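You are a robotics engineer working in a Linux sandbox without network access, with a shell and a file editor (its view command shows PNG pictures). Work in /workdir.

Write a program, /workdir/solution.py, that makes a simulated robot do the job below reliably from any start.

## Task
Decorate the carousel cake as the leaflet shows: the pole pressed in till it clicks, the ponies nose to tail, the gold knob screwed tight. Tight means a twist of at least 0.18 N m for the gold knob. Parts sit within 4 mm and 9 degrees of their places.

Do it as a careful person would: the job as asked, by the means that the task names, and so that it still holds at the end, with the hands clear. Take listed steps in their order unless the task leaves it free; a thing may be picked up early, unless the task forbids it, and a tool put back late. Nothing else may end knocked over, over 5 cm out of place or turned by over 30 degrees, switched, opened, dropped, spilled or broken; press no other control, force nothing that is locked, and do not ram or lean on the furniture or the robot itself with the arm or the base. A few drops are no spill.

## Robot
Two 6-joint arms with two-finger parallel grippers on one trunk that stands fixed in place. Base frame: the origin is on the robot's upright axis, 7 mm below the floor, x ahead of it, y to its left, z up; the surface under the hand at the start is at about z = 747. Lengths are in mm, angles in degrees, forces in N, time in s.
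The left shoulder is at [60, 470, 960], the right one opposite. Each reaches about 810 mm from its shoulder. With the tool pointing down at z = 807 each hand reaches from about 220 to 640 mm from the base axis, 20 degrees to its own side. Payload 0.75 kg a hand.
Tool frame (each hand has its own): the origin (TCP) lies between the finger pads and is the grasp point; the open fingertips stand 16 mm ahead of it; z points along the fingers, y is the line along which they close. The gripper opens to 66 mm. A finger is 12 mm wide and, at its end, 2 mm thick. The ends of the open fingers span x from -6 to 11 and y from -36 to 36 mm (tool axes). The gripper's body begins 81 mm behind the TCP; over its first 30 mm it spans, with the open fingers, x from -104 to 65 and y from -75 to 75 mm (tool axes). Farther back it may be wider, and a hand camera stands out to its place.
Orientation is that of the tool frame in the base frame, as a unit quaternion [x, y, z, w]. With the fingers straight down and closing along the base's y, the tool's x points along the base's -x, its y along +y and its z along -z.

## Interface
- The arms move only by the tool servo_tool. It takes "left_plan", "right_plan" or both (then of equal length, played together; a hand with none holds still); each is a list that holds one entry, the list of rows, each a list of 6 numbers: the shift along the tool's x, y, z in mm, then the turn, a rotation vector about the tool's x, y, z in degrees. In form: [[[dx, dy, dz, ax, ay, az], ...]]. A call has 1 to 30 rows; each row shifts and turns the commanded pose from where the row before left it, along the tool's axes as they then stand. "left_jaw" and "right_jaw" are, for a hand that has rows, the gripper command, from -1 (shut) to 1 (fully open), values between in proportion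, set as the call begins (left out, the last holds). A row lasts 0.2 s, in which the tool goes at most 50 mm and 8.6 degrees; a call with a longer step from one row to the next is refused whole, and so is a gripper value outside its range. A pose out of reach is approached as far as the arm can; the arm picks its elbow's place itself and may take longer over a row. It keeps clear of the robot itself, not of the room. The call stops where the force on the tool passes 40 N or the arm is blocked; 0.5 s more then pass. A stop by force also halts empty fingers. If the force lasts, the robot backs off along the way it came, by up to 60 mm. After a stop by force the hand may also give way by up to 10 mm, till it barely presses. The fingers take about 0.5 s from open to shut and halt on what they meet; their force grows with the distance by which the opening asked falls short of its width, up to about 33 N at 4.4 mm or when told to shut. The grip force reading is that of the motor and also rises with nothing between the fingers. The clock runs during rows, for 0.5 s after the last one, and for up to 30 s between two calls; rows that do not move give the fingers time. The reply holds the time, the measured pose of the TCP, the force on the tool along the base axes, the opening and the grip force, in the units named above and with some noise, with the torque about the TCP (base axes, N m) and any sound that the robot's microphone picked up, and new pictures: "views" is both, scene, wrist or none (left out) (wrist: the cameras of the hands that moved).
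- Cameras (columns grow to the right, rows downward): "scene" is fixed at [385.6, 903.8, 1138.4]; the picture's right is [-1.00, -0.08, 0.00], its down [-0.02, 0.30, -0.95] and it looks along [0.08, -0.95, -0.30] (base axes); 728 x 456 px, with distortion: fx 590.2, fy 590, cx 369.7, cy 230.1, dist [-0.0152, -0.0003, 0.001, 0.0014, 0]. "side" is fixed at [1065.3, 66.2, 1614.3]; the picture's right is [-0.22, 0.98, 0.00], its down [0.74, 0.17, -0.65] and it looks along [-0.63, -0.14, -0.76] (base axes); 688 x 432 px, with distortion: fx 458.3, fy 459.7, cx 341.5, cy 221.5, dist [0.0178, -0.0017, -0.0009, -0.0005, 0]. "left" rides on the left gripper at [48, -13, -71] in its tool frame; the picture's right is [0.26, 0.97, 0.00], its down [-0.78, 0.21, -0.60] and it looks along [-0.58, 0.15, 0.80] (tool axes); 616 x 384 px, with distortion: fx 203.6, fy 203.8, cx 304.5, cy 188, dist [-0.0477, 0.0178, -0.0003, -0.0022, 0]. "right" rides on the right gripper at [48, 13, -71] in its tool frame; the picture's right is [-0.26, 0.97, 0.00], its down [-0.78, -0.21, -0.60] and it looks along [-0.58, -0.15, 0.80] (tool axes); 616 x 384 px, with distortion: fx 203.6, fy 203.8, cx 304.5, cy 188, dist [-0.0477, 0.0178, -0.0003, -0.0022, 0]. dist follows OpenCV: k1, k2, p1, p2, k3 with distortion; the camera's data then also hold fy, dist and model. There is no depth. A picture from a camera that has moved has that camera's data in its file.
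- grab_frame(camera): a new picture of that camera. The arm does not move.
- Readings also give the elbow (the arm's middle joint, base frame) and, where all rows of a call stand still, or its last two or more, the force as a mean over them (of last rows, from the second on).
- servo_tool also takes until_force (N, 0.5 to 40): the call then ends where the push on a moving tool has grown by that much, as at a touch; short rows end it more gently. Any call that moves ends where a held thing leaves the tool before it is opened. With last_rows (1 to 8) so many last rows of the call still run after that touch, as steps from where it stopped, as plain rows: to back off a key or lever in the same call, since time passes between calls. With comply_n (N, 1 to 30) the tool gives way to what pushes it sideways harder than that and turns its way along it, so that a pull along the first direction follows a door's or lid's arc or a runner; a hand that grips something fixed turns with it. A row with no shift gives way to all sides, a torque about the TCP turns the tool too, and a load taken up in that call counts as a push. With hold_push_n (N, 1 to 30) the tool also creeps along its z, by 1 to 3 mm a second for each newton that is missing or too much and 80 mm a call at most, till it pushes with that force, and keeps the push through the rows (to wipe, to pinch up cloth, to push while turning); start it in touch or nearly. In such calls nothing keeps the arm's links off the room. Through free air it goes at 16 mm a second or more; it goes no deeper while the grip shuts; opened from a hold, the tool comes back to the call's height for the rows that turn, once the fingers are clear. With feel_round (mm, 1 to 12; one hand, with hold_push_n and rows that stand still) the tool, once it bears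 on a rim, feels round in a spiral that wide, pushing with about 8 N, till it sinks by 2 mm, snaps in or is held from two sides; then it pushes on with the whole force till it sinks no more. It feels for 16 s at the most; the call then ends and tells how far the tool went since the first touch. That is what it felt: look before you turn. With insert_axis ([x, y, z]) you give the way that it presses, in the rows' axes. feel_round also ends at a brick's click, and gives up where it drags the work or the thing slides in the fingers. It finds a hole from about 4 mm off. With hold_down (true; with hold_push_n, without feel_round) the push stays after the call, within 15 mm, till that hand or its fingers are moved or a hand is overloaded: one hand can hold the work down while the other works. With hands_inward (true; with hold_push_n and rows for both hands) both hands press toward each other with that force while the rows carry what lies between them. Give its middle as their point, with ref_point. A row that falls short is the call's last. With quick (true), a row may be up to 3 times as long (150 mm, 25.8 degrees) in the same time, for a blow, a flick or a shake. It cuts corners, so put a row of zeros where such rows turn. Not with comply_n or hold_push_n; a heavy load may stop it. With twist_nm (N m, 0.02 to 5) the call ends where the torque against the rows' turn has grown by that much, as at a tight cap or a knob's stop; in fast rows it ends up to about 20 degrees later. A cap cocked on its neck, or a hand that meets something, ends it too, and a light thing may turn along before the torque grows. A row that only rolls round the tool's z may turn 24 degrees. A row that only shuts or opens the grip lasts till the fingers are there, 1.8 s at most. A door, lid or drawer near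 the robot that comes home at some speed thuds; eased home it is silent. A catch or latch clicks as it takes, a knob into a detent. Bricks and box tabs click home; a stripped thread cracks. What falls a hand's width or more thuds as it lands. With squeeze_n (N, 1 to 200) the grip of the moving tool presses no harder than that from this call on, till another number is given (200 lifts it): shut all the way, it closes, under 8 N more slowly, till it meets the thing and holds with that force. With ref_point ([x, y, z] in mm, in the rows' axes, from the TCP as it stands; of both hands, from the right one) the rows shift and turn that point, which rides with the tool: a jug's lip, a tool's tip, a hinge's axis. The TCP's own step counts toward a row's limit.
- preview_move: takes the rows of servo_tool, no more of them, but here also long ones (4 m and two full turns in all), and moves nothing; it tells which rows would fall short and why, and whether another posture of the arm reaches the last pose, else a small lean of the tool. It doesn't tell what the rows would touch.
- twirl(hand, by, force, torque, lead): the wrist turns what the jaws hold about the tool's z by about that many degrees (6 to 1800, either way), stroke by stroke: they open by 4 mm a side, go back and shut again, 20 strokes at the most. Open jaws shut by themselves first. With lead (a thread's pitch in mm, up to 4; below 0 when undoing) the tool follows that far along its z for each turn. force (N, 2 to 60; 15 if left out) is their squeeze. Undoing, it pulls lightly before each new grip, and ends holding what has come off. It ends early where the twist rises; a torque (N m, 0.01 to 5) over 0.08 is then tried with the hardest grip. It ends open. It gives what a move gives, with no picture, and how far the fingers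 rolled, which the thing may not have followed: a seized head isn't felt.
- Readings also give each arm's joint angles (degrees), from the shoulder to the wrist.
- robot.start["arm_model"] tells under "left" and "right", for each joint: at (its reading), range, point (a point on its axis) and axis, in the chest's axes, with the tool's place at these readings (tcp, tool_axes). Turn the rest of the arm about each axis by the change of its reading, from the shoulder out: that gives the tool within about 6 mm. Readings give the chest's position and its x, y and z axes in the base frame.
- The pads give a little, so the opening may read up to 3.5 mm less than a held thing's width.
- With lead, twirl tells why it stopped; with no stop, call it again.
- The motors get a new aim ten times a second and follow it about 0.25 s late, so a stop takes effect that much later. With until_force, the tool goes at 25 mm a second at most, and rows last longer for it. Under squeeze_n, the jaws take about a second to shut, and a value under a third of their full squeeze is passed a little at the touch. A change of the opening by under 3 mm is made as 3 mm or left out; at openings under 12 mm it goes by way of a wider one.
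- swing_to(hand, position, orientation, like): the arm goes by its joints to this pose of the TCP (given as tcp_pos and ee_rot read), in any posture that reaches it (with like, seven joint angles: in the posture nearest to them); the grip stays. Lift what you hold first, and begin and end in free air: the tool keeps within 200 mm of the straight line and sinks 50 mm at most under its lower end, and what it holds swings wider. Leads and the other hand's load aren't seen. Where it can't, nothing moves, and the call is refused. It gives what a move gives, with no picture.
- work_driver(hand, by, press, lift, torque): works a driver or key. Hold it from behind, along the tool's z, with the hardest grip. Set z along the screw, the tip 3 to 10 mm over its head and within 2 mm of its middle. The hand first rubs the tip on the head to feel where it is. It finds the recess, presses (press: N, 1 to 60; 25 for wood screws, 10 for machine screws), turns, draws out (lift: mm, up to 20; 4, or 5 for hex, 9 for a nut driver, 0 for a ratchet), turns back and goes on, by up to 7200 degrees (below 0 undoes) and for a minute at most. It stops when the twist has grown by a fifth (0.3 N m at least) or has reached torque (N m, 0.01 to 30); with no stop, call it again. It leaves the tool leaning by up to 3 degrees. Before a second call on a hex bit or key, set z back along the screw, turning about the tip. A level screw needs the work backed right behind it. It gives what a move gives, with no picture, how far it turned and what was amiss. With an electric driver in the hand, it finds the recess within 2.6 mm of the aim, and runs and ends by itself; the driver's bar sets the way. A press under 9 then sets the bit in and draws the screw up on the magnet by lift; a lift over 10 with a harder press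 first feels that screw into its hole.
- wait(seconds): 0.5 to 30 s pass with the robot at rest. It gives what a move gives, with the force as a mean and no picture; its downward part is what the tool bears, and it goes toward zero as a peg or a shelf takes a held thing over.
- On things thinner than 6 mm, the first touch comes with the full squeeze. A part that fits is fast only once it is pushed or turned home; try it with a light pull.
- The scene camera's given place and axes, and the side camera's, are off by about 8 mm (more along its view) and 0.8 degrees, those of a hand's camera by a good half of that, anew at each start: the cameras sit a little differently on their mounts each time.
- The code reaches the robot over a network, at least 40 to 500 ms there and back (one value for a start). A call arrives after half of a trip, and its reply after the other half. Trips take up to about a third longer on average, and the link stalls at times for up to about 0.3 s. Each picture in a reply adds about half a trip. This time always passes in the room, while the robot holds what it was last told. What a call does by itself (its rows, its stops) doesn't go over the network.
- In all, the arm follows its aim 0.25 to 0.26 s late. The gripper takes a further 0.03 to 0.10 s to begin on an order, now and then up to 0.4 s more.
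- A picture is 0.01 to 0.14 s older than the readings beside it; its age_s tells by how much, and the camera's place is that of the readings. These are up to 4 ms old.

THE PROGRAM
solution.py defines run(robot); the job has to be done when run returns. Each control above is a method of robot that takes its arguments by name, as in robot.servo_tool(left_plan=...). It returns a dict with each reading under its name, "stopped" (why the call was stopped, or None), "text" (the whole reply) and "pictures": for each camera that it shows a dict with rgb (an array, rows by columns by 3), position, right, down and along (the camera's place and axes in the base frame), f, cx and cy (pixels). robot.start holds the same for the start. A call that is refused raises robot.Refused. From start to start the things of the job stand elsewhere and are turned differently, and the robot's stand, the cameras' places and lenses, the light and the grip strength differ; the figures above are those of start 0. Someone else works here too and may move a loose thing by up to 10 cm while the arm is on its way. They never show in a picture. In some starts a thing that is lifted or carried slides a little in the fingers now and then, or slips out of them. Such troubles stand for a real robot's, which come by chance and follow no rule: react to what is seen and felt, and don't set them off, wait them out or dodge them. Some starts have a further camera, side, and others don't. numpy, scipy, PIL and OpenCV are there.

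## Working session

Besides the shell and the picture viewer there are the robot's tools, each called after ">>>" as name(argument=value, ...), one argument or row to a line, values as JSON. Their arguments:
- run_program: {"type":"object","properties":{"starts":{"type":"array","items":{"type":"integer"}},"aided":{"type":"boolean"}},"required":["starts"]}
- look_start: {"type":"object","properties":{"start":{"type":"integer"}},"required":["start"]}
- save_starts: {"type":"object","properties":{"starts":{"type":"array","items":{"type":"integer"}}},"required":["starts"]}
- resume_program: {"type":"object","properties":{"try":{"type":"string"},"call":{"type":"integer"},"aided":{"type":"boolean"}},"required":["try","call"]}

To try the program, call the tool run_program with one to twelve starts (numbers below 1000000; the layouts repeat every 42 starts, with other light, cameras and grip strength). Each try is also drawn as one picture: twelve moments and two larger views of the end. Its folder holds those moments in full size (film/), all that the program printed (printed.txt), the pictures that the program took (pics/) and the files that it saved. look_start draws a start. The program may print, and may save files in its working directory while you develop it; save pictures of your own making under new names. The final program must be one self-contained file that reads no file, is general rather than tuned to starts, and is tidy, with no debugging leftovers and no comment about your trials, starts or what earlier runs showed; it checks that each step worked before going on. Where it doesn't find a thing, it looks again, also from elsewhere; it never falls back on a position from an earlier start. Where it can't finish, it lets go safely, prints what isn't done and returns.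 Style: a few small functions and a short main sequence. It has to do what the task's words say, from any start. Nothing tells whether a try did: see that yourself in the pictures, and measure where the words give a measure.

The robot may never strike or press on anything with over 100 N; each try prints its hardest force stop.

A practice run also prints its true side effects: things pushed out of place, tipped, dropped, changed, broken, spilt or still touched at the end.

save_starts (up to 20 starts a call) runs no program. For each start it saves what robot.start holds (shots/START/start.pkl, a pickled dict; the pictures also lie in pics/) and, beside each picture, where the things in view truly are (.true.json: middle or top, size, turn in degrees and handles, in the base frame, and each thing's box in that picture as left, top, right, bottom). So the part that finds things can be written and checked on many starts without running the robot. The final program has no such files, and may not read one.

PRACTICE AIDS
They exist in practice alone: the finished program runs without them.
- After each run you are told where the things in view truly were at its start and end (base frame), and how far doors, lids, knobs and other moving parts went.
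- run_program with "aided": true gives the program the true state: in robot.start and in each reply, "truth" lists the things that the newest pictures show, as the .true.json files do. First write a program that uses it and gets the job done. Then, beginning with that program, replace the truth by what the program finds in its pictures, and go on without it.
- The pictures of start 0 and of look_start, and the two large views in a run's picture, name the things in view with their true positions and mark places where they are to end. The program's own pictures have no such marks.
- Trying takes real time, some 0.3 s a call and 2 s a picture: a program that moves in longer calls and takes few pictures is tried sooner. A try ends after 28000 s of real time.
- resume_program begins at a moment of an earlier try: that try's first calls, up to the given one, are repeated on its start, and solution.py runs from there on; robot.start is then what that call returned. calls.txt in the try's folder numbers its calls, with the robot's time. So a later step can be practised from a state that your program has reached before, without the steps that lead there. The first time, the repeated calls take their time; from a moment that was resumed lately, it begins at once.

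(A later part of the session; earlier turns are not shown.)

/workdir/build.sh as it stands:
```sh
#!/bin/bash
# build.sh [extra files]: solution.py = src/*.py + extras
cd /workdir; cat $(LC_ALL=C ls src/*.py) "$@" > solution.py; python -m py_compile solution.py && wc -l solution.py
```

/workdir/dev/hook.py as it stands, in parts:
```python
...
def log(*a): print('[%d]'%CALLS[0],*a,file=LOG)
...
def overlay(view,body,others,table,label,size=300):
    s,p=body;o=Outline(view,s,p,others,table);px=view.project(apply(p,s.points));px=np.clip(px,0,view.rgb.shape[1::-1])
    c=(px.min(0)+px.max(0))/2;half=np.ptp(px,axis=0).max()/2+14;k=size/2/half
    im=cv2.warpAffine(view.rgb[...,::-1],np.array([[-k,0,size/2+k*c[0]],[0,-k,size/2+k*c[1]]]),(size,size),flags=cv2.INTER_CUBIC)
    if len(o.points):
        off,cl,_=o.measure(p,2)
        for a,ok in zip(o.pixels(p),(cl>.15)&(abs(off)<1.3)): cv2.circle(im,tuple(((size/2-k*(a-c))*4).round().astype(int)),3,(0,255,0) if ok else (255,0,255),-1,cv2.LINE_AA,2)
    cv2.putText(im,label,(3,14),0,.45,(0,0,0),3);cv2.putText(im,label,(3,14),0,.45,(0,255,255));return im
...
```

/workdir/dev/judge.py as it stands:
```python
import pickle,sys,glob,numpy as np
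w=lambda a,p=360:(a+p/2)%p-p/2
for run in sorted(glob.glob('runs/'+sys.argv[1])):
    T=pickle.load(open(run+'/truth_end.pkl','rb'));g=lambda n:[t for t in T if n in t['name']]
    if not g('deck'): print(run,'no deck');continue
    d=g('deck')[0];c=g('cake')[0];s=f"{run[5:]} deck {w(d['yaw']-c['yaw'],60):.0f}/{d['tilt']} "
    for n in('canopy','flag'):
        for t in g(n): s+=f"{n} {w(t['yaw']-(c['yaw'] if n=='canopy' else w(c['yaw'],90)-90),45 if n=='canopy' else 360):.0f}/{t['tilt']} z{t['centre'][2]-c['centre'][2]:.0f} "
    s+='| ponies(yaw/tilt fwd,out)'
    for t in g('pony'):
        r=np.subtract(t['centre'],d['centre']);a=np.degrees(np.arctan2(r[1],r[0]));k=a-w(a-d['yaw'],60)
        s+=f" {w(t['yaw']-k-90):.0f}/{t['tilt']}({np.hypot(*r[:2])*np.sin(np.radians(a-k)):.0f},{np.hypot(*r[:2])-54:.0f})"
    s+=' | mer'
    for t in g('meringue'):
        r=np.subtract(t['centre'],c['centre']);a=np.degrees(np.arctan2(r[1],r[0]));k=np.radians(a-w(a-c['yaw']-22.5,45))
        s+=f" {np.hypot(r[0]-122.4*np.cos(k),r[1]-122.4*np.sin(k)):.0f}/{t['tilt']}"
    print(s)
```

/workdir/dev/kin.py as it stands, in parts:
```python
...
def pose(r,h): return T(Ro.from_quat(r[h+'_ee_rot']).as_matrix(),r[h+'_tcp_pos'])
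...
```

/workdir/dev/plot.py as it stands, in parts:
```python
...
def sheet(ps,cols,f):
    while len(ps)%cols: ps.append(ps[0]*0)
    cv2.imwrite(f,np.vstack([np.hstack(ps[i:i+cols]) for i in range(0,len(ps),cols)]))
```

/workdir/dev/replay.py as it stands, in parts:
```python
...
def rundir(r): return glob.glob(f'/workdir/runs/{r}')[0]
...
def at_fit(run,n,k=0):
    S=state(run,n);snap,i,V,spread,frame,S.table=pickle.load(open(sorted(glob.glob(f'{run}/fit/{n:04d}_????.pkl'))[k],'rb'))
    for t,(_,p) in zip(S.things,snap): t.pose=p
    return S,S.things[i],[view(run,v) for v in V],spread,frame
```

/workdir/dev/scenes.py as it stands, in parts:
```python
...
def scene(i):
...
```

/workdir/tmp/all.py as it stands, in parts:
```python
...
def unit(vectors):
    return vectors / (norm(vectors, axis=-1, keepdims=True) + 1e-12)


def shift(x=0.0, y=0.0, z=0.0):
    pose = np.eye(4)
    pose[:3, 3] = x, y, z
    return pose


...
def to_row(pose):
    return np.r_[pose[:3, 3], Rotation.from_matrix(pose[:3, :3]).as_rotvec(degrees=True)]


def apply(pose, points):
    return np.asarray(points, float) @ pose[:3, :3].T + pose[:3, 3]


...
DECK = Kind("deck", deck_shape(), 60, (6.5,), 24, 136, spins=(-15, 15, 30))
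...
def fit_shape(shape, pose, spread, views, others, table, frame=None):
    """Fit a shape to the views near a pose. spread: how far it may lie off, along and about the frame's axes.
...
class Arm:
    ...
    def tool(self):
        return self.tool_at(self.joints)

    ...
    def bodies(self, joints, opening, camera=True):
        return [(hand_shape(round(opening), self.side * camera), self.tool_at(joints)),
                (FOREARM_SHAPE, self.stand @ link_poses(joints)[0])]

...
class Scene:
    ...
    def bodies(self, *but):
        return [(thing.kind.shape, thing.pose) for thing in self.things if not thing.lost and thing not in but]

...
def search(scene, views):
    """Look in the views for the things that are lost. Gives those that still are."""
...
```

```bash
cd /workdir && ./lg 045_start47 470 524 | grep -E "push|PLAN|locate|grasp" | cut -c1-110 | head -30; ./lg 045_start47 524 640 'locate .* (1[0-9]|[2-9]) seen|settle' | grep -E "push|PLAN|locate|grasp|DONE" | cut -c1-110 | head -40; cat dev/show.py
```

```text
[470] glide {'push': 2.5} err [-0.7 -0.5 1.1] F [-0.5, -0.6, 5.0] open 21.7
[471] glide {'push': 4} err [-0.6 -0.5 1.0] F [0.0, -1.8, 4.9] open 21.7
[472] glide {'push': 5.5} err [-0.6 -0.4 1.1] F [2.5, -3.5, 5.0] open 21.7
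[475] locate deck 1 seen 0.9 d [-0.7 -0.1 -0.4] dtilt 0.5 at [455.0 -93.2 831.3] tilt 0.4 yaw 52.1
[475] PLAN barrel 2 cost 2.6 right lean 14 h 56 from [290. -320. 731.] to pole [456. -93. 846.] turn 134
[478] locate barrel 1 seen 0.7 d [-0.5 0.7 0.3] dtilt 0.0 at [289.8 -319.4 730.6] tilt 0.0 yaw -0.0
[482] grasp opening 28.3
[486] locate barrel 1 seen 0.9 d [0.7 -0.1 -0.4] dtilt 1.1 at [458.5 -93.3 979.1] tilt 1.1 yaw 134.1
[486] locate pole 1 seen 0.9 d [0.2 0.1 -0.] dtilt 0.7 at [455.9 -93.0 797.7] tilt 1.0 yaw -8.2
[489] glide {'push': 0.5} err [0.4 0.6 7.6] F [10.0, 9.4, 9.1] open 28.3
[490] glide {'push': 1.5} err [1.4 2.0 7.2] F [-5.3, -4.8, 7.2] open 28.1
[491] glide {'push': 2.5} err [3.3 3.8 6.5] F [7.3, 8.1, 15.6] open 28.1
[492] glide {'push': 4} err [2.5 2.8 6.6] F [4.9, 4.5, 11.6] open 27.9
[493] glide {'push': 5.5} err [2.2 2.0 6.6] F [3.5, 3.1, 13.9] open 27.9
[495] locate barrel 1 seen 0.9 d [-2.6 -3.0 0.6] dtilt 4.1 at [457.6 -92.4 978.6] tilt 4.1 yaw 134.4
[495] locate pole 1 seen 0.9 d [-0.1 0.2 0.] dtilt 0.2 at [455.7 -92.8 797.7] tilt 1.1 yaw -8.2
[501] glide {'push': 0.5} err [1.7 0.5 7.4] F [9.9, 8.1, 7.2] open 27.6
[502] glide {'push': 1.5} err [1.5 0.9 7.4] F [-4.5, -5.0, 6.2] open 27.4
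[503] glide {'push': 2.5} err [2.3 1.9 7.3] F [-1.0, -1.9, 6.3] open 27.4
[504] glide {'push': 4} err [2.2 1.8 7.3] F [4.3, 2.7, 11.6] open 27.4
[505] glide {'push': 5.5} err [2.0 1.4 7.3] F [-2.2, -1.9, 7.7] open 27.4
[507] locate barrel 1 seen 0.9 d [-1.0 -1.4 0.2] dtilt 1.7 at [459.1 -92.0 984.2] tilt 1.5 yaw 134.5
[507] locate pole 1 seen 0.8 d [0.2 -0.3 0.] dtilt 0.8 at [456.0 -93.1 797.7] tilt 1.8 yaw -8.2
[509] glide {'push': 0.5} err [1.1 0.1 7.5] F [9.4, 8.2, 8.0] open 27.4
[510] glide {'push': 1.5} err [2.5 2.6 7.] F [5.6, 4.1, 13.4] open 27.4
[511] glide {'push': 2.5} err [2.7 2.9 6.8] F [-0.4, -1.2, 7.9] open 27.2
[512] glide {'push': 4} err [2.6 2.8 6.7] F [9.1, 6.4, 13.8] open 27.2
[513] glide {'push': 5.5} err [2.3 2.8 6.6] F [7.7, 5.9, 15.7] open 27.2
[515] locate barrel 1 seen 0.9 d [-2.1 -2.7 0.2] dtilt 3.5 at [460.1 -89.6 982.4] tilt 3.9 yaw 134.3
[515] locate pole 1 seen 0.8 d [-0.2 0.2 0.] dtilt 0.4 at [455.7 -92.9 797.7] tilt 2.1 yaw -8.2
[527] locate barrel 1 seen 0.9 d [-0.1 1.6 1.5] dtilt 0.5 at [288.9 -317.0 743.9] tilt 0.5 yaw -0.2
[533] glide {'push': 0.5} err [-0.2 -0.0 1.5] F [-0.3, 1.3, 4.7] open 27.2
[534] glide {'push': 1.5} err [-0.1 -0.1 1.4] F [-4.0, -2.0, 7.1] open 27.2
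[535] glide {'push': 2.5} err [-0.1 -0.1 1.4] F [-0.3, 1.4, 9.0] open 27.2
[579] locate pink meringue 20 seen 0.0 FAILED d [0. 0. 0.] dtilt 0.0 at [423.7 25.7 741.7] tilt 0.6 yaw -173.1
[579] PLAN barrel 2 cost 2.6 right lean 14 h 56 from [291. -320. 731.] to pole [455. -93. 847.] turn 127
[581] locate barrel 1 seen 0.7 d [-0.2 0.8 0.3] dtilt 0.0 at [291.1 -319.5 730.9] tilt 0.0 yaw -0.0
[586] grasp opening 27.0
[590] locate barrel 1 seen 0.9 d [-0.0 0.2 -0.6] dtilt 1.0 at [456.3 -93.2 979.3] tilt 0.7 yaw 126.9
[590] locate pole 1 seen 0.9 d [0.1 -0.3 -0.] dtilt 0.2 at [454.3 -93.1 797.7] tilt 0.8 yaw -8.1
[598] glide {'push': 0.5} err [0.2 -0.4 -0.9] F [13.1, 12.1, 4.8] open 27.0
[599] glide {'push': 0.5} err [-0.2 -1.0 -1.8] F [12.2, 10.6, 3.6] open 27.0
[600] glide {'push': 0.5} err [-0.2 -0.6 -1.2] F [10.2, 8.4, 3.3] open 27.0
[601] glide {'push': 0.5} err [-0.8 -0.4 0.3] F [4.9, 3.8, 4.3] open 27.0
[602] glide {'push': 0.5} err [-0.4 -0.9 1.2] F [-0.3, -0.6, 3.1] open 27.0
[603] glide {'push': 1.5} err [-0.9 -0.7 0.5] F [-5.1, -5.0, 1.3] open 27.0
[604] glide {'push': 0.5} err [-0.9 -0.8 -0.0] F [-0.7, -0.6, 4.1] open 27.0
[605] glide {'push': 0.5} err [-0.8 -0.6 0.2] F [-2.7, -2.6, 4.0] open 27.0
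[608] locate barrel 1 seen 0.8 d [-1.6 -1.0 1.9] dtilt 1.1 at [453.3 -94.2 849.7] tilt 0.6 yaw 126.9
[608] DONE barrel [-1.4 -1.3 1.9 -0.6 -1.2 135.]
[608] PLAN white pony 2 cost 3.2 right lean 35 h 71 from [466. -476. 735.] to deck [487. -53. 835.] turn -125
[611] locate white pony 1 seen 0.8 d [-0.2 0.7 0.1] dtilt 0.2 at [466.1 -475.4 734.5] tilt 3.3 yaw -94.3
[619] grasp opening 3.8
[623] locate white pony 1 seen 0.6 d [-1.8 -0.3 0.2] dtilt 0.6 at [482.9 -55.3 859.8] tilt 0.4 yaw 142.8
[623] locate deck 1 seen 0.9 d [0.7 1.3 -0.1] dtilt 1.4 at [454.5 -93.7 831.6] tilt 0.5 yaw -7.9
[631] glide {'push': 0.5} err [-1.4 0.9 0.5] F [2.3, 3.0, 2.8] open 3.8
[632] glide {'push': 0.5} err [-1.9 -0.0 0.3] F [-6.1, -7.1, 1.6] open 3.8
[633] locate white pony 1 seen 0.6 d [-0.7 0.1 0.3] dtilt 0.5 at [485.1 -50.7 836.5] tilt 1.3 yaw 140.9
[633] locate deck 1 seen 0.9 d [-0.0 0.0 0.0] dtilt 0.3 at [454.5 -93.6 831.8] tilt 0.6 yaw -7.5
[637] locate deck 1 seen 0.9 d [0.1 -0.3 0.0] dtilt 0.1 at [454.5 -94.0 831.8] tilt 0.5 yaw -6.9
[637] locate white pony 1 seen 0.7 d [-2.6 0.3 0.1] dtilt 3.0 at [484.3 -50.4 835.9] tilt 2.7 yaw 142.4
[637] DONE white pony [2.3 1.3 0.2 1.4 2.5 -0.7]
[637] PLAN pink pony 2 cost 2.7 right lean 7 h 70 from [471. -398. 735.] to deck [433. -44. 836.] turn -64
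[639] locate pink pony 1 seen 0.9 d [-0.1 -0.4 0.2] dtilt 0.7 at [470.7 -398.3 734.3] tilt 2.8 yaw -93.4
import sys,glob,cv2,numpy as np;sys.path.insert(0,'/workdir')
from dev.plot import sheet
run,what=glob.glob(f'/workdir/runs/{sys.argv[1]}')[0],sys.argv[2];R=[[int(x) for x in a.split('-')] for a in sys.argv[3:]]
F=[f for f in sorted(glob.glob(f'{run}/{what}/*.[jp][pn]g')) if any(r[0]<=int(f.split('/')[-1][:4])<=r[-1] for r in R)];P=[]
for f in F:
    im=cv2.imread(f)
    if what=='view': cv2.putText(im,f[-8:-4],(3,14),0,.5,(0,255,255))
    P.append(im)
print(len(P));sheet(P[:24 if what=='fit' else 9],min(len(P),6 if what=='fit' else 3),'/workdir/tmp/a.png')
```

```bash
cd /workdir && python dev/show.py 045_start47 fit 486-515 590; ./lg 045_start47 170 200 'settle' | cut -c1-125 | tail -14
```

```text
10
[183] locate yellow meringue 1 seen 0.8 d [-0.6 0.1 0.] dtilt 0.6 at [435.3 -43.5 756.8] tilt 1.0 yaw 21.9
[183] locate cake 1 seen 0.8 d [-0.9 0.0 0.5] dtilt 0.0 at [370.9 -146.3 730.3] tilt 0.0 yaw -8.5
[190] glide {'push': 0.5} err [0.6 0.2 2.0] F [-7.0, -7.2, 3.0] open 22.4
[191] glide {'push': 1.5} err [0.6 0.2 2.0] F [-7.1, -6.7, 3.7] open 22.4
[192] glide {'push': 2.5} err [0.1 -0.2 0.4] F [-8.9, -10.6, 2.8] open 22.4
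[194] glide {} err [-0.1 -1.0 0.1] F [1.3, 1.4, -5.7] open 34.4
[195] locate cake 1 seen 0.8 d [0.2 -0.1 -0.1] dtilt 0.0 at [371.2 -146.4 729.6] tilt 0.0 yaw -8.5
[195] locate yellow meringue 1 seen 0.5 d [0.2 0.4 0.2] dtilt 0.0 at [434.5 -41.0 741.9] tilt 0.0 yaw 21.5
[195] moved yellow meringue [-0.0 0.3 -0.2 -0.0 0.0 -0.1]
[195] DONE yellow meringue [0.2 0.5 0.3 -0.0 0.0 30.]
[195] PLAN pink meringue 2 cost 5.3 right lean 35 h 12 from [689. -338. 729.] to cake [401. -265. 742.] turn 59
[197] locate pink meringue 1 seen 0.0 FAILED d [-0.0 0.0 0.] dtilt 0.0 at [688.5 -337.7 729.2] tilt 0.0 yaw 0.0
[197] TROUBLE the pink meringue is not where it should be
[199] glide {} err [-1.4 2.9 -1.4] F [11.9, 2.1, -4.6] open 34.4
```

View /workdir/tmp/a.png

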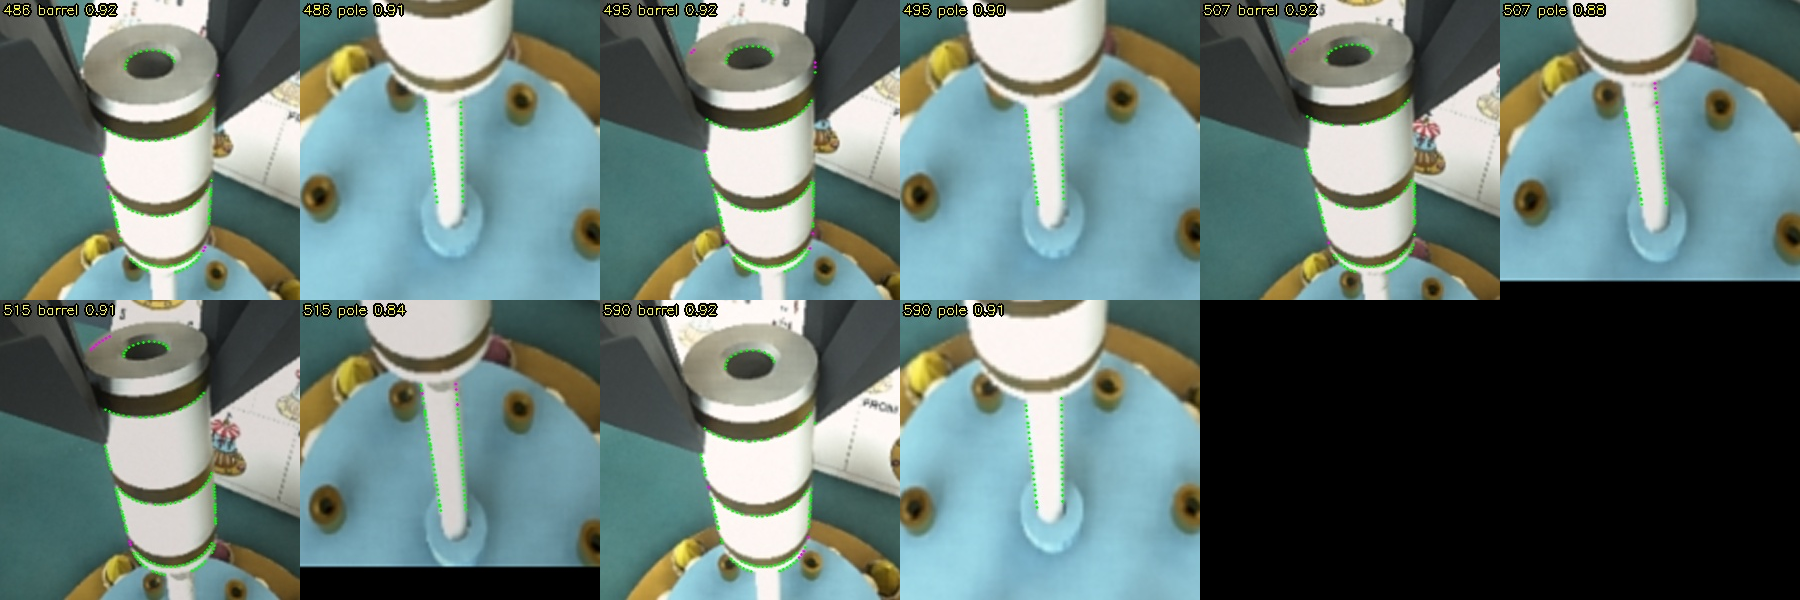

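```bash
cd /workdir && cat > dev/entries.py <<'E'
import sys,glob,re,collections
C=collections.defaultdict(collections.Counter)
for run in sorted(sum((glob.glob('runs/'+a) for a in sys.argv[1:]),[])):
    kind=None;on=False
    for l in open(run+'/log.txt'):
        m=re.search(r'PLAN (?:\w+ )??(meringue|pony|pole|deck|barrel|canopy|knob|flag) ',l)
        if m: kind=m[1]+('/table' if 'plinth' in l else '')
        if 'settle 0.9' in l: on=True;last=None;continue
        if on and 'glide' in l:
            m=re.search(r"'push': ([\d.]+)\} err \[(.*?)\]",l)
            if m and float(m[2].split()[2])<2.5: C[kind][m[1]]+=1;on=False
            elif not m: C[kind]['miss']+=1;on=False;C['where'][run[5:]+kind[:4]]+=1
for k,v in C.items(): print(k,dict(sorted(v.items())))
E
python dev/entries.py '035*' '042*' '045*'; grep -h TROUBLE runs/{035,042,045}*/log.txt | cut -d' ' -f3- | sed 's/pink \|yellow \|white //' | sort | uniq -c
```

```text
meringue {'0.5': 178, '1.5': 10, '2.5': 4}
meringue/table {'0.5': 41, '1.5': 2, '2.5': 2}
pole {'0.5': 16, '1.5': 5, '2.5': 2}
deck {'0.5': 15, '1.5': 7, '2.5': 1, 'miss': 1}
barrel {'0.5': 18, '1.5': 3, '2.5': 3, 'miss': 4}
pony {'0.5': 121, '1.5': 22, '2.5': 6, '4': 1, 'miss': 5}
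canopy {'0.5': 17, '1.5': 5, '2.5': 1}
knob {'0.5': 21, '2.5': 3, '5.5': 1, 'miss': 9}
where {'035_start12knob': 4, '035_start17flag': 1, '035_start20pony': 1, '035_start21pony': 2, '035_start22deck': 1, '035_start22knob': 5, '045_start29pony': 1, '045_start42pony': 1, '045_start47barr': 4}
flag {'0.5': 14, '1.5': 4, '2.5': 4, '4': 1, 'miss': 1}
deck/table {'0.5': 1}
knob/table {'0.5': 1}
      1 the barrel does not go into its place
      1 the cake is not where it should be
      2 the canopy is not where it should be
      2 the knob does not go into its place
      2 the knob is not where it should be
     22 the meringue is not where it should be
      2 the pole is not where it should be
      5 the pony does not go into its place
```

```bash
cd /workdir && cat > tmp/pm.py <<'E'
import sys;sys.path.insert(0,'.')
from dev.replay import *
P=[]
for r,n in (('045_start29',577),('045_start42',522),('045_start47',623)):
    run=rundir(r)
    S,t,V,spread,frame=at_fit(run,n)
    P.append(overlay(V[0],(t.kind.shape,t.pose),S.bodies(t),S.table,'before %d'%n,450))
    p,seen=fit_shape(t.kind.shape,t.pose,np.array(spread),V,S.bodies(t),S.table,frame)
    print(r,seen,'in pads frame',to_row(inv(frame)@p@inv(t.pose)@frame),'foot',frame[:3,:3].T@(p-t.pose)[:3,3],'cam',apply(inv(frame),V[0].pose[:3,3]))
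    P.append(overlay(V[0],(t.kind.shape,p),S.bodies(t),S.table,'after',450))
sheet(P,4,'tmp/a.png')
E
python tmp/pm.py; ./lg 045_start29 555 566 | grep PLAN;  ./lg 045_start42 505 516 | grep PLAN
```

```text
045_start29 0.6883116883116883 in pads frame [ 0.12  1.23 -0.88  2.22 -0.21 -0.05] foot [ 0.38  3.94 -0.82] cam [15.4  78.88 38.48]
045_start42 0.5655737704918032 in pads frame [-0.12  1.84 -1.69  0.65  0.19 -3.96] foot [-0.35  2.61 -1.69] cam [12.16 71.36 48.21]
045_start47 0.6627906976744186 in pads frame [-1.1   0.73  0.23  0.64 -0.02  0.48] foot [-1.07  1.53  0.22] cam [14.94 88.52 37.82]
[561] PLAN pink pony 2 cost 2.9 right lean 35 h 71 from [544. -300. 755.] to deck [460. 51. 855.] turn -63
[509] PLAN white pony 2 cost 5.8 right lean 28 h 71 from [476. -346. 755.] to deck [461. 45. 858.] turn -92
```

View /workdir/tmp/a.png

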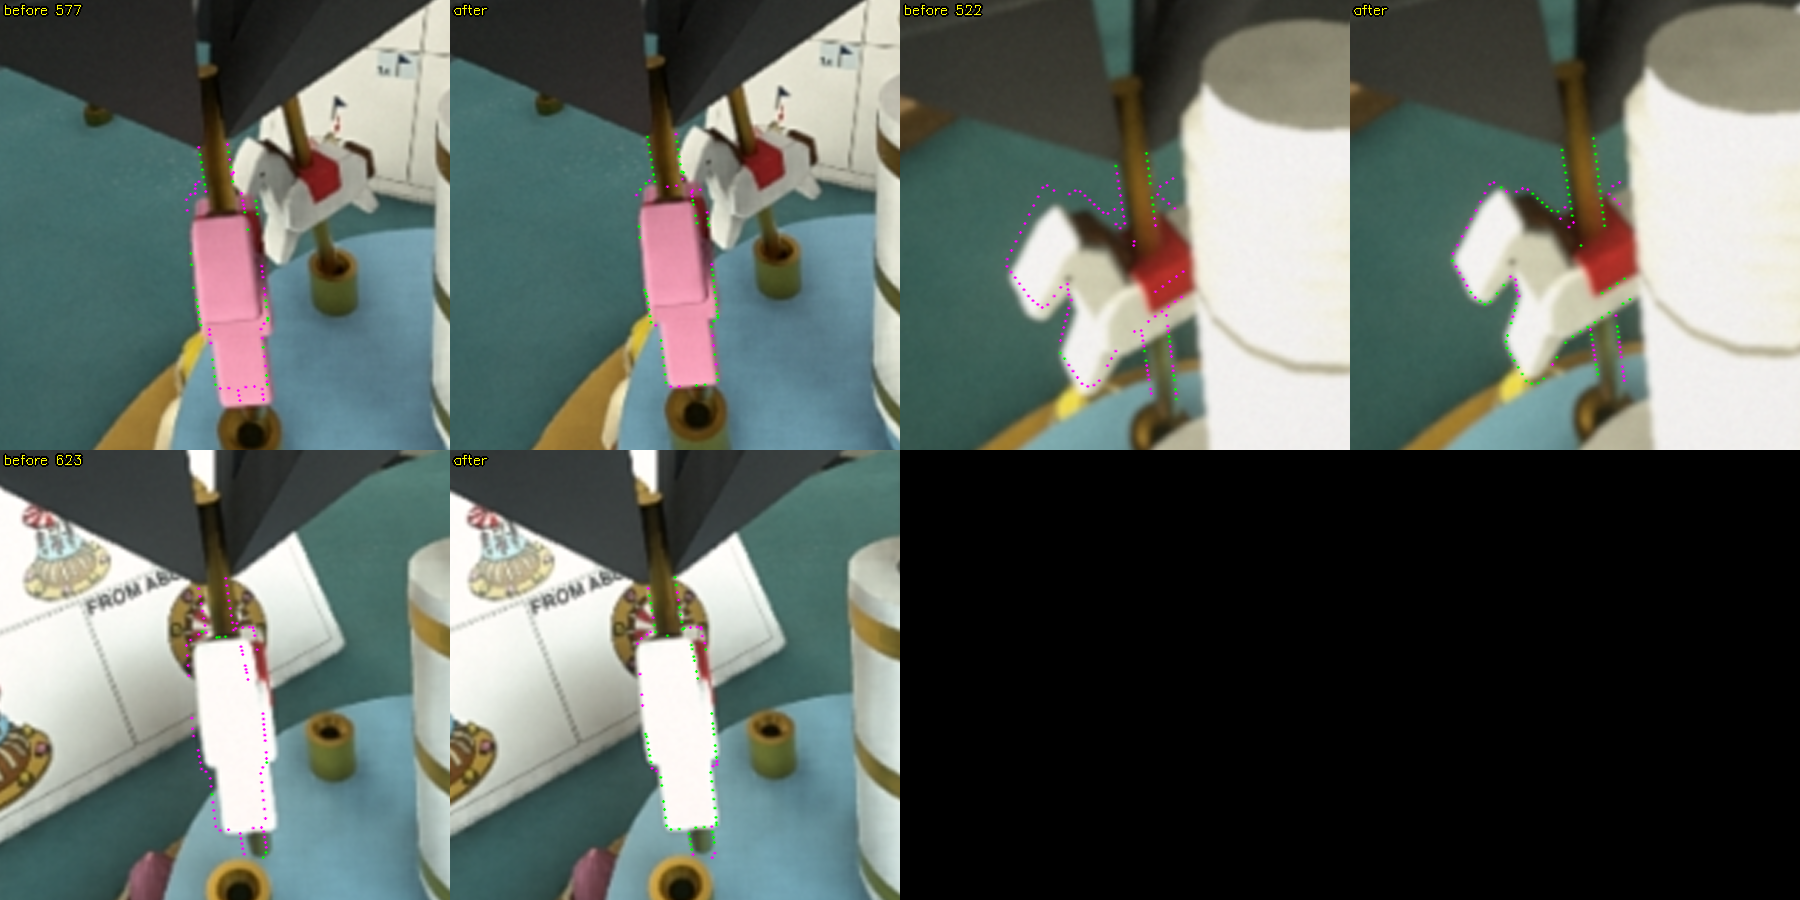

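```bash
cd /workdir && cat > tmp/edit.py <<'E'
import sys;sys.path.insert(0,'.')
from dev.ed import sub
sub('src/i_*','''    pushes = (0.5, 1.5, 2.5) + (4, 5.5) * (depth > 5)

    def above(height):
        return shift(z=height) @ base.pose @ seat if base is scene.ground else base.pose @ seat @ shift(z=height)
''','''    pushes, nearer = (0.5, 1.5, 2.5) + (4, 5.5) * (depth > 5), 0

    def above(height):
        pose = shift(*nearer * unit(arm.tool[:2, 0])) @ base.pose @ seat   # one camera judges distance poorly
        return shift(z=height) @ pose if base is scene.ground else pose @ shift(z=height)
''')
sub('src/i_*','''    for _ in range(1 if base.kind is DECK and not back else 4):   # a miss''','''    for nearer in [0] if base.kind is DECK and not back else [0, 0, 2, -2]:   # a miss''')
E
python tmp/edit.py && ./build.sh dev/hook.py
```

```text
1732 solution.py
```

>>> run_program(
  starts=[4207,8408,12609,16810,21011,25212,29413,33616],
  aided=true,
)

```text
start 4207: the program ran to its end; ended at 1613 s after 863 calls; force stops 0; side effects: none; picture: runs/047_start4207/film.png
truly, at the start (base frame, mm): carousel ring cake middle [468.0, -72.0, 780.0], turned -91.0 degrees; carousel deck middle [496.0, 183.0, 743.0], turned -76.0 degrees; carousel barrel middle [412.0, -391.0, 771.0], turned -57.0 degrees; white sugar pony middle [543.0, -287.0, 780.0], turned -84.0 degrees; pink sugar pony middle [495.0, -371.0, 780.0], turned -84.0 degrees; white sugar pony middle [559.0, -443.0, 780.0], turned -84.0 degrees; pink sugar pony middle [551.0, -365.0, 780.0], turned -84.0 degrees; white sugar pony middle [503.0, -448.0, 780.0], turned -84.0 degrees; pink sugar pony middle [488.0, -293.0, 780.0], turned -84.0 degrees; striped canopy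 middle [296.0, 185.0, 753.0], turned -86.0 degrees; blue flag middle [421.0, 304.0, 766.0], turned -93.0 degrees; pink meringue middle [347.0, -261.0, 749.0], turned -161.0 degrees; yellow meringue middle [276.0, -129.0, 749.0], turned -5.0 degrees; pink meringue middle [528.0, -550.0, 749.0], turned -118.0 degrees; yellow meringue middle [308.0, -430.0, 749.0], turned 88.0 degrees; pink meringue middle [463.0, -573.0, 749.0], turned 33.0 degrees
truly, at the end (base frame, mm): carousel ring cake middle [439.0, -78.0, 780.0], turned -88.0 degrees; carousel deck middle [439.0, -78.0, 845.0], turned -147.0 degrees; carousel barrel middle [439.0, -78.0, 889.0], turned 48.0 degrees; white sugar pony middle [447.0, -134.0, 881.0], turned 0.0 degrees; pink sugar pony middle [436.0, -28.0, 881.0], turned -178.0 degrees; white sugar pony middle [387.0, -56.0, 881.0], turned -117.0 degrees; pink sugar pony middle [394.0, -112.0, 881.0], turned -61.0 degrees; white sugar pony middle [484.0, -43.0, 881.0], turned 120.0 degrees; pink sugar pony middle [487.0, -97.0, 881.0], turned 64.0 degrees; striped canopy middle [439.0, -78.0, 943.0], turned -2.0 degrees; blue flag middle [439.0, -93.0, 1000.0], turned -89.0 degrees; pink meringue middle [327.0, -129.0, 761.0], turned -111.0 degrees; yellow meringue middle [396.0, -193.0, 761.0], turned -130.0 degrees; pink meringue middle [388.0, 33.0, 761.0], turned 147.0 degrees; yellow meringue middle [482.0, 38.0, 761.0], turned -172.0 degrees; pink meringue middle [490.0, -190.0, 761.0], turned -86.0 degrees
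Looking again: the pink meringue is not where it should be.
The cake is decorated.

start 8408: the program ran to its end; ended at 1495 s after 917 calls; force stops 0; side effects: none; picture: runs/047_start8408/film.png
truly, at the start (base frame, mm): carousel ring cake middle [437.0, -31.0, 782.0], turned -85.0 degrees; carousel deck middle [491.0, 246.0, 746.0], turned -80.0 degrees; carousel barrel middle [672.0, -213.0, 773.0], turned 128.0 degrees; white sugar pony middle [553.0, -251.0, 782.0], turned -83.0 degrees; pink sugar pony middle [507.0, -335.0, 782.0], turned -83.0 degrees; white sugar pony middle [572.0, -406.0, 782.0], turned -83.0 degrees; pink sugar pony middle [562.0, -329.0, 782.0], turned -83.0 degrees; white sugar pony middle [516.0, -413.0, 782.0], turned -83.0 degrees; pink sugar pony middle [497.0, -258.0, 782.0], turned -83.0 degrees; striped canopy middle [283.0, 231.0, 756.0], turned -87.0 degrees; blue flag middle [533.0, 386.0, 769.0], turned -66.0 degrees; pink meringue middle [418.0, -525.0, 752.0], turned 94.0 degrees; yellow meringue middle [356.0, -234.0, 752.0], turned 137.0 degrees; pink meringue middle [259.0, 18.0, 752.0], turned 97.0 degrees; yellow meringue middle [684.0, -293.0, 752.0], turned -120.0 degrees; pink meringue middle [318.0, -507.0, 752.0], turned -110.0 degrees
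truly, at the end (base frame, mm): carousel ring cake middle [408.0, -49.0, 782.0], turned -83.0 degrees; carousel deck middle [408.0, -49.0, 848.0], turned 156.0 degrees; carousel barrel middle [408.0, -49.0, 892.0], turned 147.0 degrees; white sugar pony middle [419.0, -103.0, 883.0], turned 5.0 degrees; pink sugar pony middle [397.0, 7.0, 883.0], turned -175.0 degrees; white sugar pony middle [354.0, -26.0, 883.0], turned -115.0 degrees; pink sugar pony middle [369.0, -83.0, 883.0], turned -53.0 degrees; white sugar pony middle [450.0, -11.0, 883.0], turned 123.0 degrees; pink sugar pony middle [461.0, -67.0, 883.0], turned 68.0 degrees; striped canopy middle [408.0, -49.0, 945.0], turned -42.0 degrees; blue flag middle [411.0, -63.0, 1003.0], turned -77.0 degrees; pink meringue middle [348.0, 57.0, 764.0], turned -98.0 degrees; yellow meringue middle [374.0, -166.0, 764.0], turned 48.0 degrees; pink meringue middle [301.0, -109.0, 764.0], turned -10.0 degrees; yellow meringue middle [441.0, 69.0, 764.0], turned 82.0 degrees; pink meringue middle [467.0, -155.0, 764.0], turned -88.0 degrees
The cake is decorated.

start 12609: the program ran to its end; ended at 1578 s after 798 calls; force stops 0; side effects: none; picture: runs/047_start12609/film.png
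truly, at the start (base frame, mm): carousel ring cake middle [464.0, -115.0, 775.0], turned -97.0 degrees; carousel deck middle [623.0, 124.0, 739.0], turned -103.0 degrees; carousel barrel middle [403.0, -316.0, 766.0], turned -7.0 degrees; white sugar pony middle [558.0, -347.0, 775.0], turned -93.0 degrees; pink sugar pony middle [498.0, -422.0, 775.0], turned -93.0 degrees; white sugar pony middle [550.0, -503.0, 775.0], turned -93.0 degrees; pink sugar pony middle [554.0, -425.0, 775.0], turned -93.0 degrees; white sugar pony middle [494.0, -500.0, 775.0], turned -93.0 degrees; pink sugar pony middle [502.0, -344.0, 775.0], turned -93.0 degrees; striped canopy middle [444.0, 149.0, 748.0], turned -100.0 degrees; blue flag middle [531.0, 282.0, 762.0], turned -117.0 degrees; pink meringue middle [393.0, -359.0, 745.0], turned 179.0 degrees; yellow meringue middle [306.0, -311.0, 745.0], turned -4.0 degrees; pink meringue middle [255.0, -323.0, 745.0], turned 31.0 degrees; yellow meringue middle [261.0, -76.0, 745.0], turned -93.0 degrees; pink meringue middle [425.0, -475.0, 745.0], turned -77.0 degrees
truly, at the end (base frame, mm): carousel ring cake middle [428.0, -110.0, 775.0], turned -95.0 degrees; carousel deck middle [427.0, -110.0, 841.0], turned -155.0 degrees; carousel barrel middle [427.0, -110.0, 884.0], turned 16.0 degrees; white sugar pony middle [427.0, -167.0, 876.0], turned -7.0 degrees; pink sugar pony middle [432.0, -52.0, 876.0], turned 173.0 degrees; white sugar pony middle [382.0, -85.0, 876.0], turned -122.0 degrees; pink sugar pony middle [383.0, -136.0, 876.0], turned -65.0 degrees; white sugar pony middle [476.0, -82.0, 876.0], turned 114.0 degrees; pink sugar pony middle [476.0, -139.0, 876.0], turned 54.0 degrees; striped canopy middle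 [427.0, -110.0, 938.0], turned -98.0 degrees; blue flag middle [428.0, -125.0, 995.0], turned -92.0 degrees; pink meringue middle [545.0, -73.0, 757.0], turned -58.0 degrees; yellow meringue middle [537.0, -167.0, 757.0], turned 19.0 degrees; pink meringue middle [310.0, -147.0, 757.0], turned -103.0 degrees; yellow meringue middle [371.0, -219.0, 757.0], turned 156.0 degrees; pink meringue middle [464.0, -227.0, 757.0], turned 98.0 degrees
The cake is decorated.

start 16810: the program ran to its end; ended at 1464 s after 864 calls; force stops 0; side effects: none; picture: runs/047_start16810/film.png
truly, at the start (base frame, mm): carousel ring cake middle [488.0, -115.0, 788.0], turned -91.0 degrees; carousel deck middle [573.0, 129.0, 751.0], turned -83.0 degrees; carousel barrel middle [547.0, -573.0, 779.0], turned 26.0 degrees; white sugar pony middle [561.0, -325.0, 788.0], turned -89.0 degrees; pink sugar pony middle [507.0, -404.0, 788.0], turned -89.0 degrees; white sugar pony middle [565.0, -481.0, 788.0], turned -89.0 degrees; pink sugar pony middle [563.0, -403.0, 788.0], turned -89.0 degrees; white sugar pony middle [509.0, -482.0, 788.0], turned -89.0 degrees; pink sugar pony middle [505.0, -326.0, 788.0], turned -89.0 degrees; striped canopy middle [360.0, 173.0, 761.0], turned -82.0 degrees; blue flag middle [669.0, 274.0, 774.0], turned -86.0 degrees; pink meringue middle [359.0, -337.0, 757.0], turned 86.0 degrees; yellow meringue middle [324.0, -391.0, 757.0], turned -77.0 degrees; pink meringue middle [624.0, -413.0, 757.0], turned -58.0 degrees; yellow meringue middle [297.0, -527.0, 757.0], turned -161.0 degrees; pink meringue middle [405.0, -581.0, 757.0], turned 163.0 degrees
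truly, at the end (base frame, mm): carousel ring cake middle [461.0, -110.0, 788.0], turned -89.0 degrees; carousel deck middle [461.0, -110.0, 853.0], turned -160.0 degrees; carousel barrel middle [461.0, -110.0, 897.0], turned 29.0 degrees; white sugar pony middle [456.0, -162.0, 889.0], turned -8.0 degrees; pink sugar pony middle [465.0, -59.0, 889.0], turned 168.0 degrees; white sugar pony middle [418.0, -80.0, 889.0], turned -128.0 degrees; pink sugar pony middle [414.0, -132.0, 889.0], turned -69.0 degrees; white sugar pony middle [507.0, -89.0, 889.0], turned 114.0 degrees; pink sugar pony middle [503.0, -140.0, 889.0], turned 50.0 degrees; striped canopy middle [460.0, -110.0, 951.0], turned 129.0 degrees; blue flag middle [461.0, -124.0, 1008.0], turned -91.0 degrees; pink meringue middle [349.0, -159.0, 769.0], turned -140.0 degrees; yellow meringue middle [574.0, -154.0, 769.0], turned 179.0 degrees; pink meringue middle [509.0, -221.0, 769.0], turned 92.0 degrees; yellow meringue middle [347.0, -64.0, 769.0], turned -84.0 degrees; pink meringue middle [413.0, 3.0, 769.0], turned 37.0 degrees
The cake is decorated.

start 21011: the program ran to its end; ended at 1837 s after 966 calls; force stops 0; side effects: none; picture: runs/047_start21011/film.png
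truly, at the start (base frame, mm): carousel ring cake middle [420.0, 7.0, 794.0], turned -88.0 degrees; carousel deck middle [573.0, 258.0, 758.0], turned 79.0 degrees; carousel barrel middle [621.0, -236.0, 785.0], turned -107.0 degrees; white sugar pony middle [547.0, -214.0, 794.0], turned -88.0 degrees; pink sugar pony middle [493.0, -294.0, 794.0], turned -88.0 degrees; white sugar pony middle [551.0, -370.0, 794.0], turned -88.0 degrees; pink sugar pony middle [549.0, -292.0, 794.0], turned -88.0 degrees; white sugar pony middle [495.0, -372.0, 794.0], turned -88.0 degrees; pink sugar pony middle [491.0, -216.0, 794.0], turned -88.0 degrees; striped canopy middle [362.0, 283.0, 767.0], turned -94.0 degrees; blue flag middle [400.0, 404.0, 781.0], turned -103.0 degrees; pink meringue middle [305.0, -227.0, 764.0], turned 178.0 degrees; yellow meringue middle [360.0, -269.0, 764.0], turned -114.0 degrees; pink meringue middle [438.0, -290.0, 764.0], turned -171.0 degrees; yellow meringue middle [612.0, -344.0, 764.0], turned 104.0 degrees; pink meringue middle [322.0, -324.0, 764.0], turned 81.0 degrees
truly, at the end (base frame, mm): carousel ring cake middle [378.0, 9.0, 794.0], turned -89.0 degrees; carousel deck middle [378.0, 9.0, 860.0], turned -103.0 degrees; carousel barrel middle [378.0, 9.0, 903.0], turned -104.0 degrees; white sugar pony middle [370.0, -47.0, 895.0], turned -15.0 degrees; pink sugar pony middle [386.0, 65.0, 895.0], turned 169.0 degrees; white sugar pony middle [342.0, 42.0, 895.0], turned -127.0 degrees; pink sugar pony middle [330.0, -10.0, 895.0], turned -75.0 degrees; white sugar pony middle [431.0, 30.0, 895.0], turned 105.0 degrees; pink sugar pony middle [419.0, -22.0, 895.0], turned 50.0 degrees; striped canopy middle [378.0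, 10.0, 957.0], turned 80.0 degrees; blue flag middle [379.0, -5.0, 1014.0], turned -86.0 degrees; pink meringue middle [265.0, -40.0, 776.0], turned 37.0 degrees; yellow meringue middle [333.0, -105.0, 776.0], turned 29.0 degrees; pink meringue middle [427.0, -103.0, 776.0], turned -21.0 degrees; yellow meringue middle [265.0, 54.0, 776.0], turned 75.0 degrees; pink meringue middle [490.0, 59.0, 776.0], turned 76.0 degrees
The cake is decorated.

start 25212: the program ran to its end; ended at 1795 s after 1042 calls; force stops 0; side effects: none; picture: runs/047_start25212/film.png
truly, at the start (base frame, mm): carousel ring cake middle [487.0, 26.0, 777.0], turned -92.0 degrees; carousel deck middle [544.0, 300.0, 741.0], turned -90.0 degrees; carousel barrel middle [378.0, -286.0, 768.0], turned 63.0 degrees; white sugar pony middle [560.0, -172.0, 777.0], turned -91.0 degrees; pink sugar pony middle [502.0, -248.0, 777.0], turned -91.0 degrees; white sugar pony middle [556.0, -327.0, 777.0], turned -91.0 degrees; pink sugar pony middle [558.0, -250.0, 777.0], turned -91.0 degrees; white sugar pony middle [500.0, -326.0, 777.0], turned -91.0 degrees; pink sugar pony middle [504.0, -170.0, 777.0], turned -91.0 degrees; striped canopy middle [345.0, 307.0, 750.0], turned -88.0 degrees; blue flag middle [558.0, 444.0, 764.0], turned -83.0 degrees; pink meringue middle [337.0, -348.0, 747.0], turned -42.0 degrees; yellow meringue middle [492.0, -468.0, 747.0], turned 80.0 degrees; pink meringue middle [352.0, -148.0, 747.0], turned -83.0 degrees; yellow meringue middle [405.0, -147.0, 747.0], turned 92.0 degrees; pink meringue middle [275.0, -434.0, 747.0], turned -81.0 degrees
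truly, at the end (base frame, mm): carousel ring cake middle [449.0, 28.0, 777.0], turned -92.0 degrees; carousel deck middle [449.0, 28.0, 843.0], turned 138.0 degrees; carousel barrel middle [450.0, 28.0, 886.0], turned 167.0 degrees; white sugar pony middle [444.0, -24.0, 878.0], turned -7.0 degrees; pink sugar pony middle [462.0, 77.0, 878.0], turned 168.0 degrees; white sugar pony middle [412.0, 60.0, 878.0], turned -130.0 degrees; pink sugar pony middle [398.0, 6.0, 878.0], turned -69.0 degrees; white sugar pony middle [501.0, 50.0, 878.0], turned 110.0 degrees; pink sugar pony middle [495.0, -6.0, 878.0], turned 48.0 degrees; striped canopy middle [449.0, 28.0, 940.0], turned -51.0 degrees; blue flag middle [451.0, 13.0, 998.0], turned -84.0 degrees; pink meringue middle [491.0, -88.0, 759.0], turned -73.0 degrees; yellow meringue middle [337.0, 79.0, 759.0], turned -4.0 degrees; pink meringue middle [334.0, -14.0, 759.0], turned 125.0 degrees; yellow meringue middle [560.0, -25.0, 759.0], turned 96.0 degrees; pink meringue middle [406.0, 143.0, 759.0], turned -8.0 degrees
Looking again: the canopy is not where it should be.
The cake is decorated.

start 29413: the program ran to its end; ended at 1459 s after 831 calls; force stops 0; side effects: none; picture: runs/047_start29413/film.png
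truly, at the start (base frame, mm): carousel ring cake middle [437.0, -162.0, 788.0], turned 179.0 degrees; carousel deck middle [533.0, 91.0, 751.0], turned -100.0 degrees; carousel barrel middle [242.0, -639.0, 779.0], turned -21.0 degrees; white sugar pony middle [499.0, -385.0, 788.0], turned -95.0 degrees; pink sugar pony middle [437.0, -458.0, 788.0], turned -95.0 degrees; white sugar pony middle [487.0, -541.0, 788.0], turned -95.0 degrees; pink sugar pony middle [493.0, -463.0, 788.0], turned -95.0 degrees; white sugar pony middle [431.0, -536.0, 788.0], turned -95.0 degrees; pink sugar pony middle [444.0, -380.0, 788.0], turned -95.0 degrees; striped canopy middle [296.0, 87.0, 761.0], turned -89.0 degrees; blue flag middle [647.0, 204.0, 775.0], turned -92.0 degrees; pink meringue middle [266.0, -47.0, 757.0], turned 99.0 degrees; yellow meringue middle [271.0, -434.0, 757.0], turned 130.0 degrees; pink meringue middle [340.0, -562.0, 757.0], turned 17.0 degrees; yellow meringue middle [352.0, -433.0, 757.0], turned -128.0 degrees; pink meringue middle [366.0, -492.0, 757.0], turned -146.0 degrees
truly, at the end (base frame, mm): carousel ring cake middle [407.0, -173.0, 788.0], turned 180.0 degrees; carousel deck middle [407.0, -173.0, 854.0], turned -104.0 degrees; carousel barrel middle [406.0, -173.0, 897.0], turned 151.0 degrees; white sugar pony middle [398.0, -229.0, 889.0], turned -13.0 degrees; pink sugar pony middle [414.0, -121.0, 889.0], turned 168.0 degrees; white sugar pony middle [363.0, -137.0, 889.0], turned -131.0 degrees; pink sugar pony middle [354.0, -193.0, 889.0], turned -72.0 degrees; white sugar pony middle [459.0, -152.0, 889.0], turned 105.0 degrees; pink sugar pony middle [451.0, -208.0, 889.0], turned 44.0 degrees; striped canopy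 middle [407.0, -173.0, 951.0], turned 166.0 degrees; blue flag middle [407.0, -188.0, 1008.0], turned -92.0 degrees; pink meringue middle [294.0, -219.0, 769.0], turned -26.0 degrees; yellow meringue middle [360.0, -285.0, 769.0], turned -43.0 degrees; pink meringue middle [360.0, -60.0, 769.0], turned 83.0 degrees; yellow meringue middle [520.0, -220.0, 769.0], turned 127.0 degrees; pink meringue middle [521.0, -127.0, 769.0], turned -82.0 degrees
Looking again: the yellow meringue is not where it should be.
The cake is decorated.

start 33616: the program ran to its end; ended at 1661 s after 987 calls; force stops 0; side effects: none; picture: runs/047_start33616/film.png
truly, at the start (base frame, mm): carousel ring cake middle [414.0, 40.0, 778.0], turned -88.0 degrees; carousel deck middle [498.0, 305.0, 741.0], turned -98.0 degrees; carousel barrel middle [370.0, -416.0, 769.0], turned -12.0 degrees; white sugar pony middle [497.0, -160.0, 778.0], turned -85.0 degrees; pink sugar pony middle [448.0, -242.0, 778.0], turned -85.0 degrees; white sugar pony middle [510.0, -316.0, 778.0], turned -85.0 degrees; pink sugar pony middle [503.0, -238.0, 778.0], turned -85.0 degrees; white sugar pony middle [454.0, -320.0, 778.0], turned -85.0 degrees; pink sugar pony middle [441.0, -165.0, 778.0], turned -85.0 degrees; striped canopy middle [294.0, 295.0, 751.0], turned -68.0 degrees; blue flag middle [516.0, 467.0, 764.0], turned -64.0 degrees; pink meringue middle [310.0, -187.0, 747.0], turned -13.0 degrees; yellow meringue middle [288.0, -238.0, 747.0], turned 35.0 degrees; pink meringue middle [492.0, -412.0, 747.0], turned 0.0 degrees; yellow meringue middle [634.0, -270.0, 747.0], turned 90.0 degrees; pink meringue middle [369.0, -210.0, 747.0], turned 30.0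 degrees
truly, at the end (base frame, mm): carousel ring cake middle [374.0, 24.0, 778.0], turned -88.0 degrees; carousel deck middle [374.0, 24.0, 843.0], turned -148.0 degrees; carousel barrel middle [374.0, 24.0, 887.0], turned 93.0 degrees; white sugar pony middle [381.0, -32.0, 879.0], turned -1.0 degrees; pink sugar pony middle [371.0, 83.0, 879.0], turned -179.0 degrees; white sugar pony middle [322.0, 51.0, 879.0], turned -115.0 degrees; pink sugar pony middle [329.0, -11.0, 879.0], turned -57.0 degrees; white sugar pony middle [415.0, 56.0, 879.0], turned 124.0 degrees; pink sugar pony middle [422.0, 4.0, 879.0], turned 64.0 degrees; striped canopy middle [374.0, 24.0, 941.0], turned 1.0 degrees; blue flag middle [373.0, 9.0, 998.0], turned -92.0 degrees; pink meringue middle [262.0, -26.0, 759.0], turned -154.0 degrees; yellow meringue middle [330.0, -91.0, 759.0], turned 178.0 degrees; pink meringue middle [323.0, 134.0, 759.0], turned 17.0 degrees; yellow meringue middle [259.0, 67.0, 759.0], turned 47.0 degrees; pink meringue middle [485.0, 73.0, 759.0], turned -36.0 degrees
Looking again: the yellow meringue is not where it should be.
The cake is decorated.
```

```bash
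cd /workdir && cp solution.py tmp/solution_047.py; python dev/judge.py '047*' | sed -E 's/\(-?[0-9]+,-?[0-9]+\)//g; s/ponies\(yaw.tilt fwd,out\)//'; cat > tw <<'E'
#!/bin/bash
for r in /workdir/runs/$1; do echo $(basename $r) $(grep -B6 "stroke twist" $r/log.txt | grep -E "swivel|canopy turned|stroke twist" | awk '{if($2=="swivel")printf "sw%s T%s w%s ",$3,$7,$8; else if($2=="stroke") printf "%s; ",$4; else printf "c%s ",$4}'); done
E
chmod +x tw; ./tw '047*'; python dev/entries.py '047*' | grep -E "miss|where"
```

```text
047_start12609 deck 0/0 canopy -3/0 z163 flag 3/8 z220 |  -2/8 -2/8 3/8 0/8 -1/8 -1/8 | mer 0/0 1/0 1/0 1/0 1/0
047_start16810 deck -11/0 canopy -7/0 z163 flag -2/8 z220 |  2/8 -2/8 2/8 1/8 4/8 0/8 | mer 0/0 1/0 1/0 1/0 1/0
047_start21011 deck -14/0 canopy -11/0 z163 flag 3/8 z220 |  -2/8 2/8 6/8 -2/8 -2/8 3/8 | mer 1/0 0/0 0/0 1/0 1/0
047_start25212 deck -10/0 canopy -4/0 z163 flag 8/7 z221 |  5/8 0/7 2/8 3/8 2/8 0/8 | mer 2/0 1/0 1/0 2/0 0/0
047_start29413 deck 16/0 canopy -14/0 z163 flag -2/8 z220 |  1/8 2/8 3/8 2/8 -1/8 -2/8 | mer 1/0 1/0 0/0 0/0 1/0
047_start33616 deck 0/0 canopy -1/0 z163 flag -4/7 z220 |  -3/8 -1/8 3/7 1/8 2/8 2/8 | mer 1/0 1/0 1/0 0/0 2/0
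047_start4207 deck 1/0 canopy -4/0 z163 flag -1/8 z220 |  -3/8 -1/8 0/8 -4/8 -3/8 1/8 | mer 1/0 0/0 0/0 1/0 1/0
047_start8408 deck -1/0 canopy -4/0 z163 flag 6/8 z221 |  -1/8 -1/8 -1/8 1/8 -3/8 2/8 | mer 1/0 2/0 1/0 0/0 1/0
047_start12609 c0.3 sw-44 T0.14 w25.5 c26.0 True;
047_start16810 c0.0 sw-44 T0.16 w25.5 c29.7 True;
047_start21011 c0.0 sw-44 T0.39 w25.5 c28.1 True;
047_start25212 c0.4 sw-45 T0.17 w25.4 c25.6 True;
047_start29413 c0.0 sw-44 T0.18 w25.4 c26.0 True;
047_start33616 c-0.0 sw-44 T0.16 w25.5 c25.0 True;
047_start4207 c0.1 sw-44 T0.16 w25.3 c23.7 True;
047_start8408 c0.0 sw-44 T0.17 w25.0 c21.8 True;
knob {'0.5': 4, '1.5': 2, '2.5': 1, '4': 1, 'miss': 1}
where {'047_start25212knob': 1}
```

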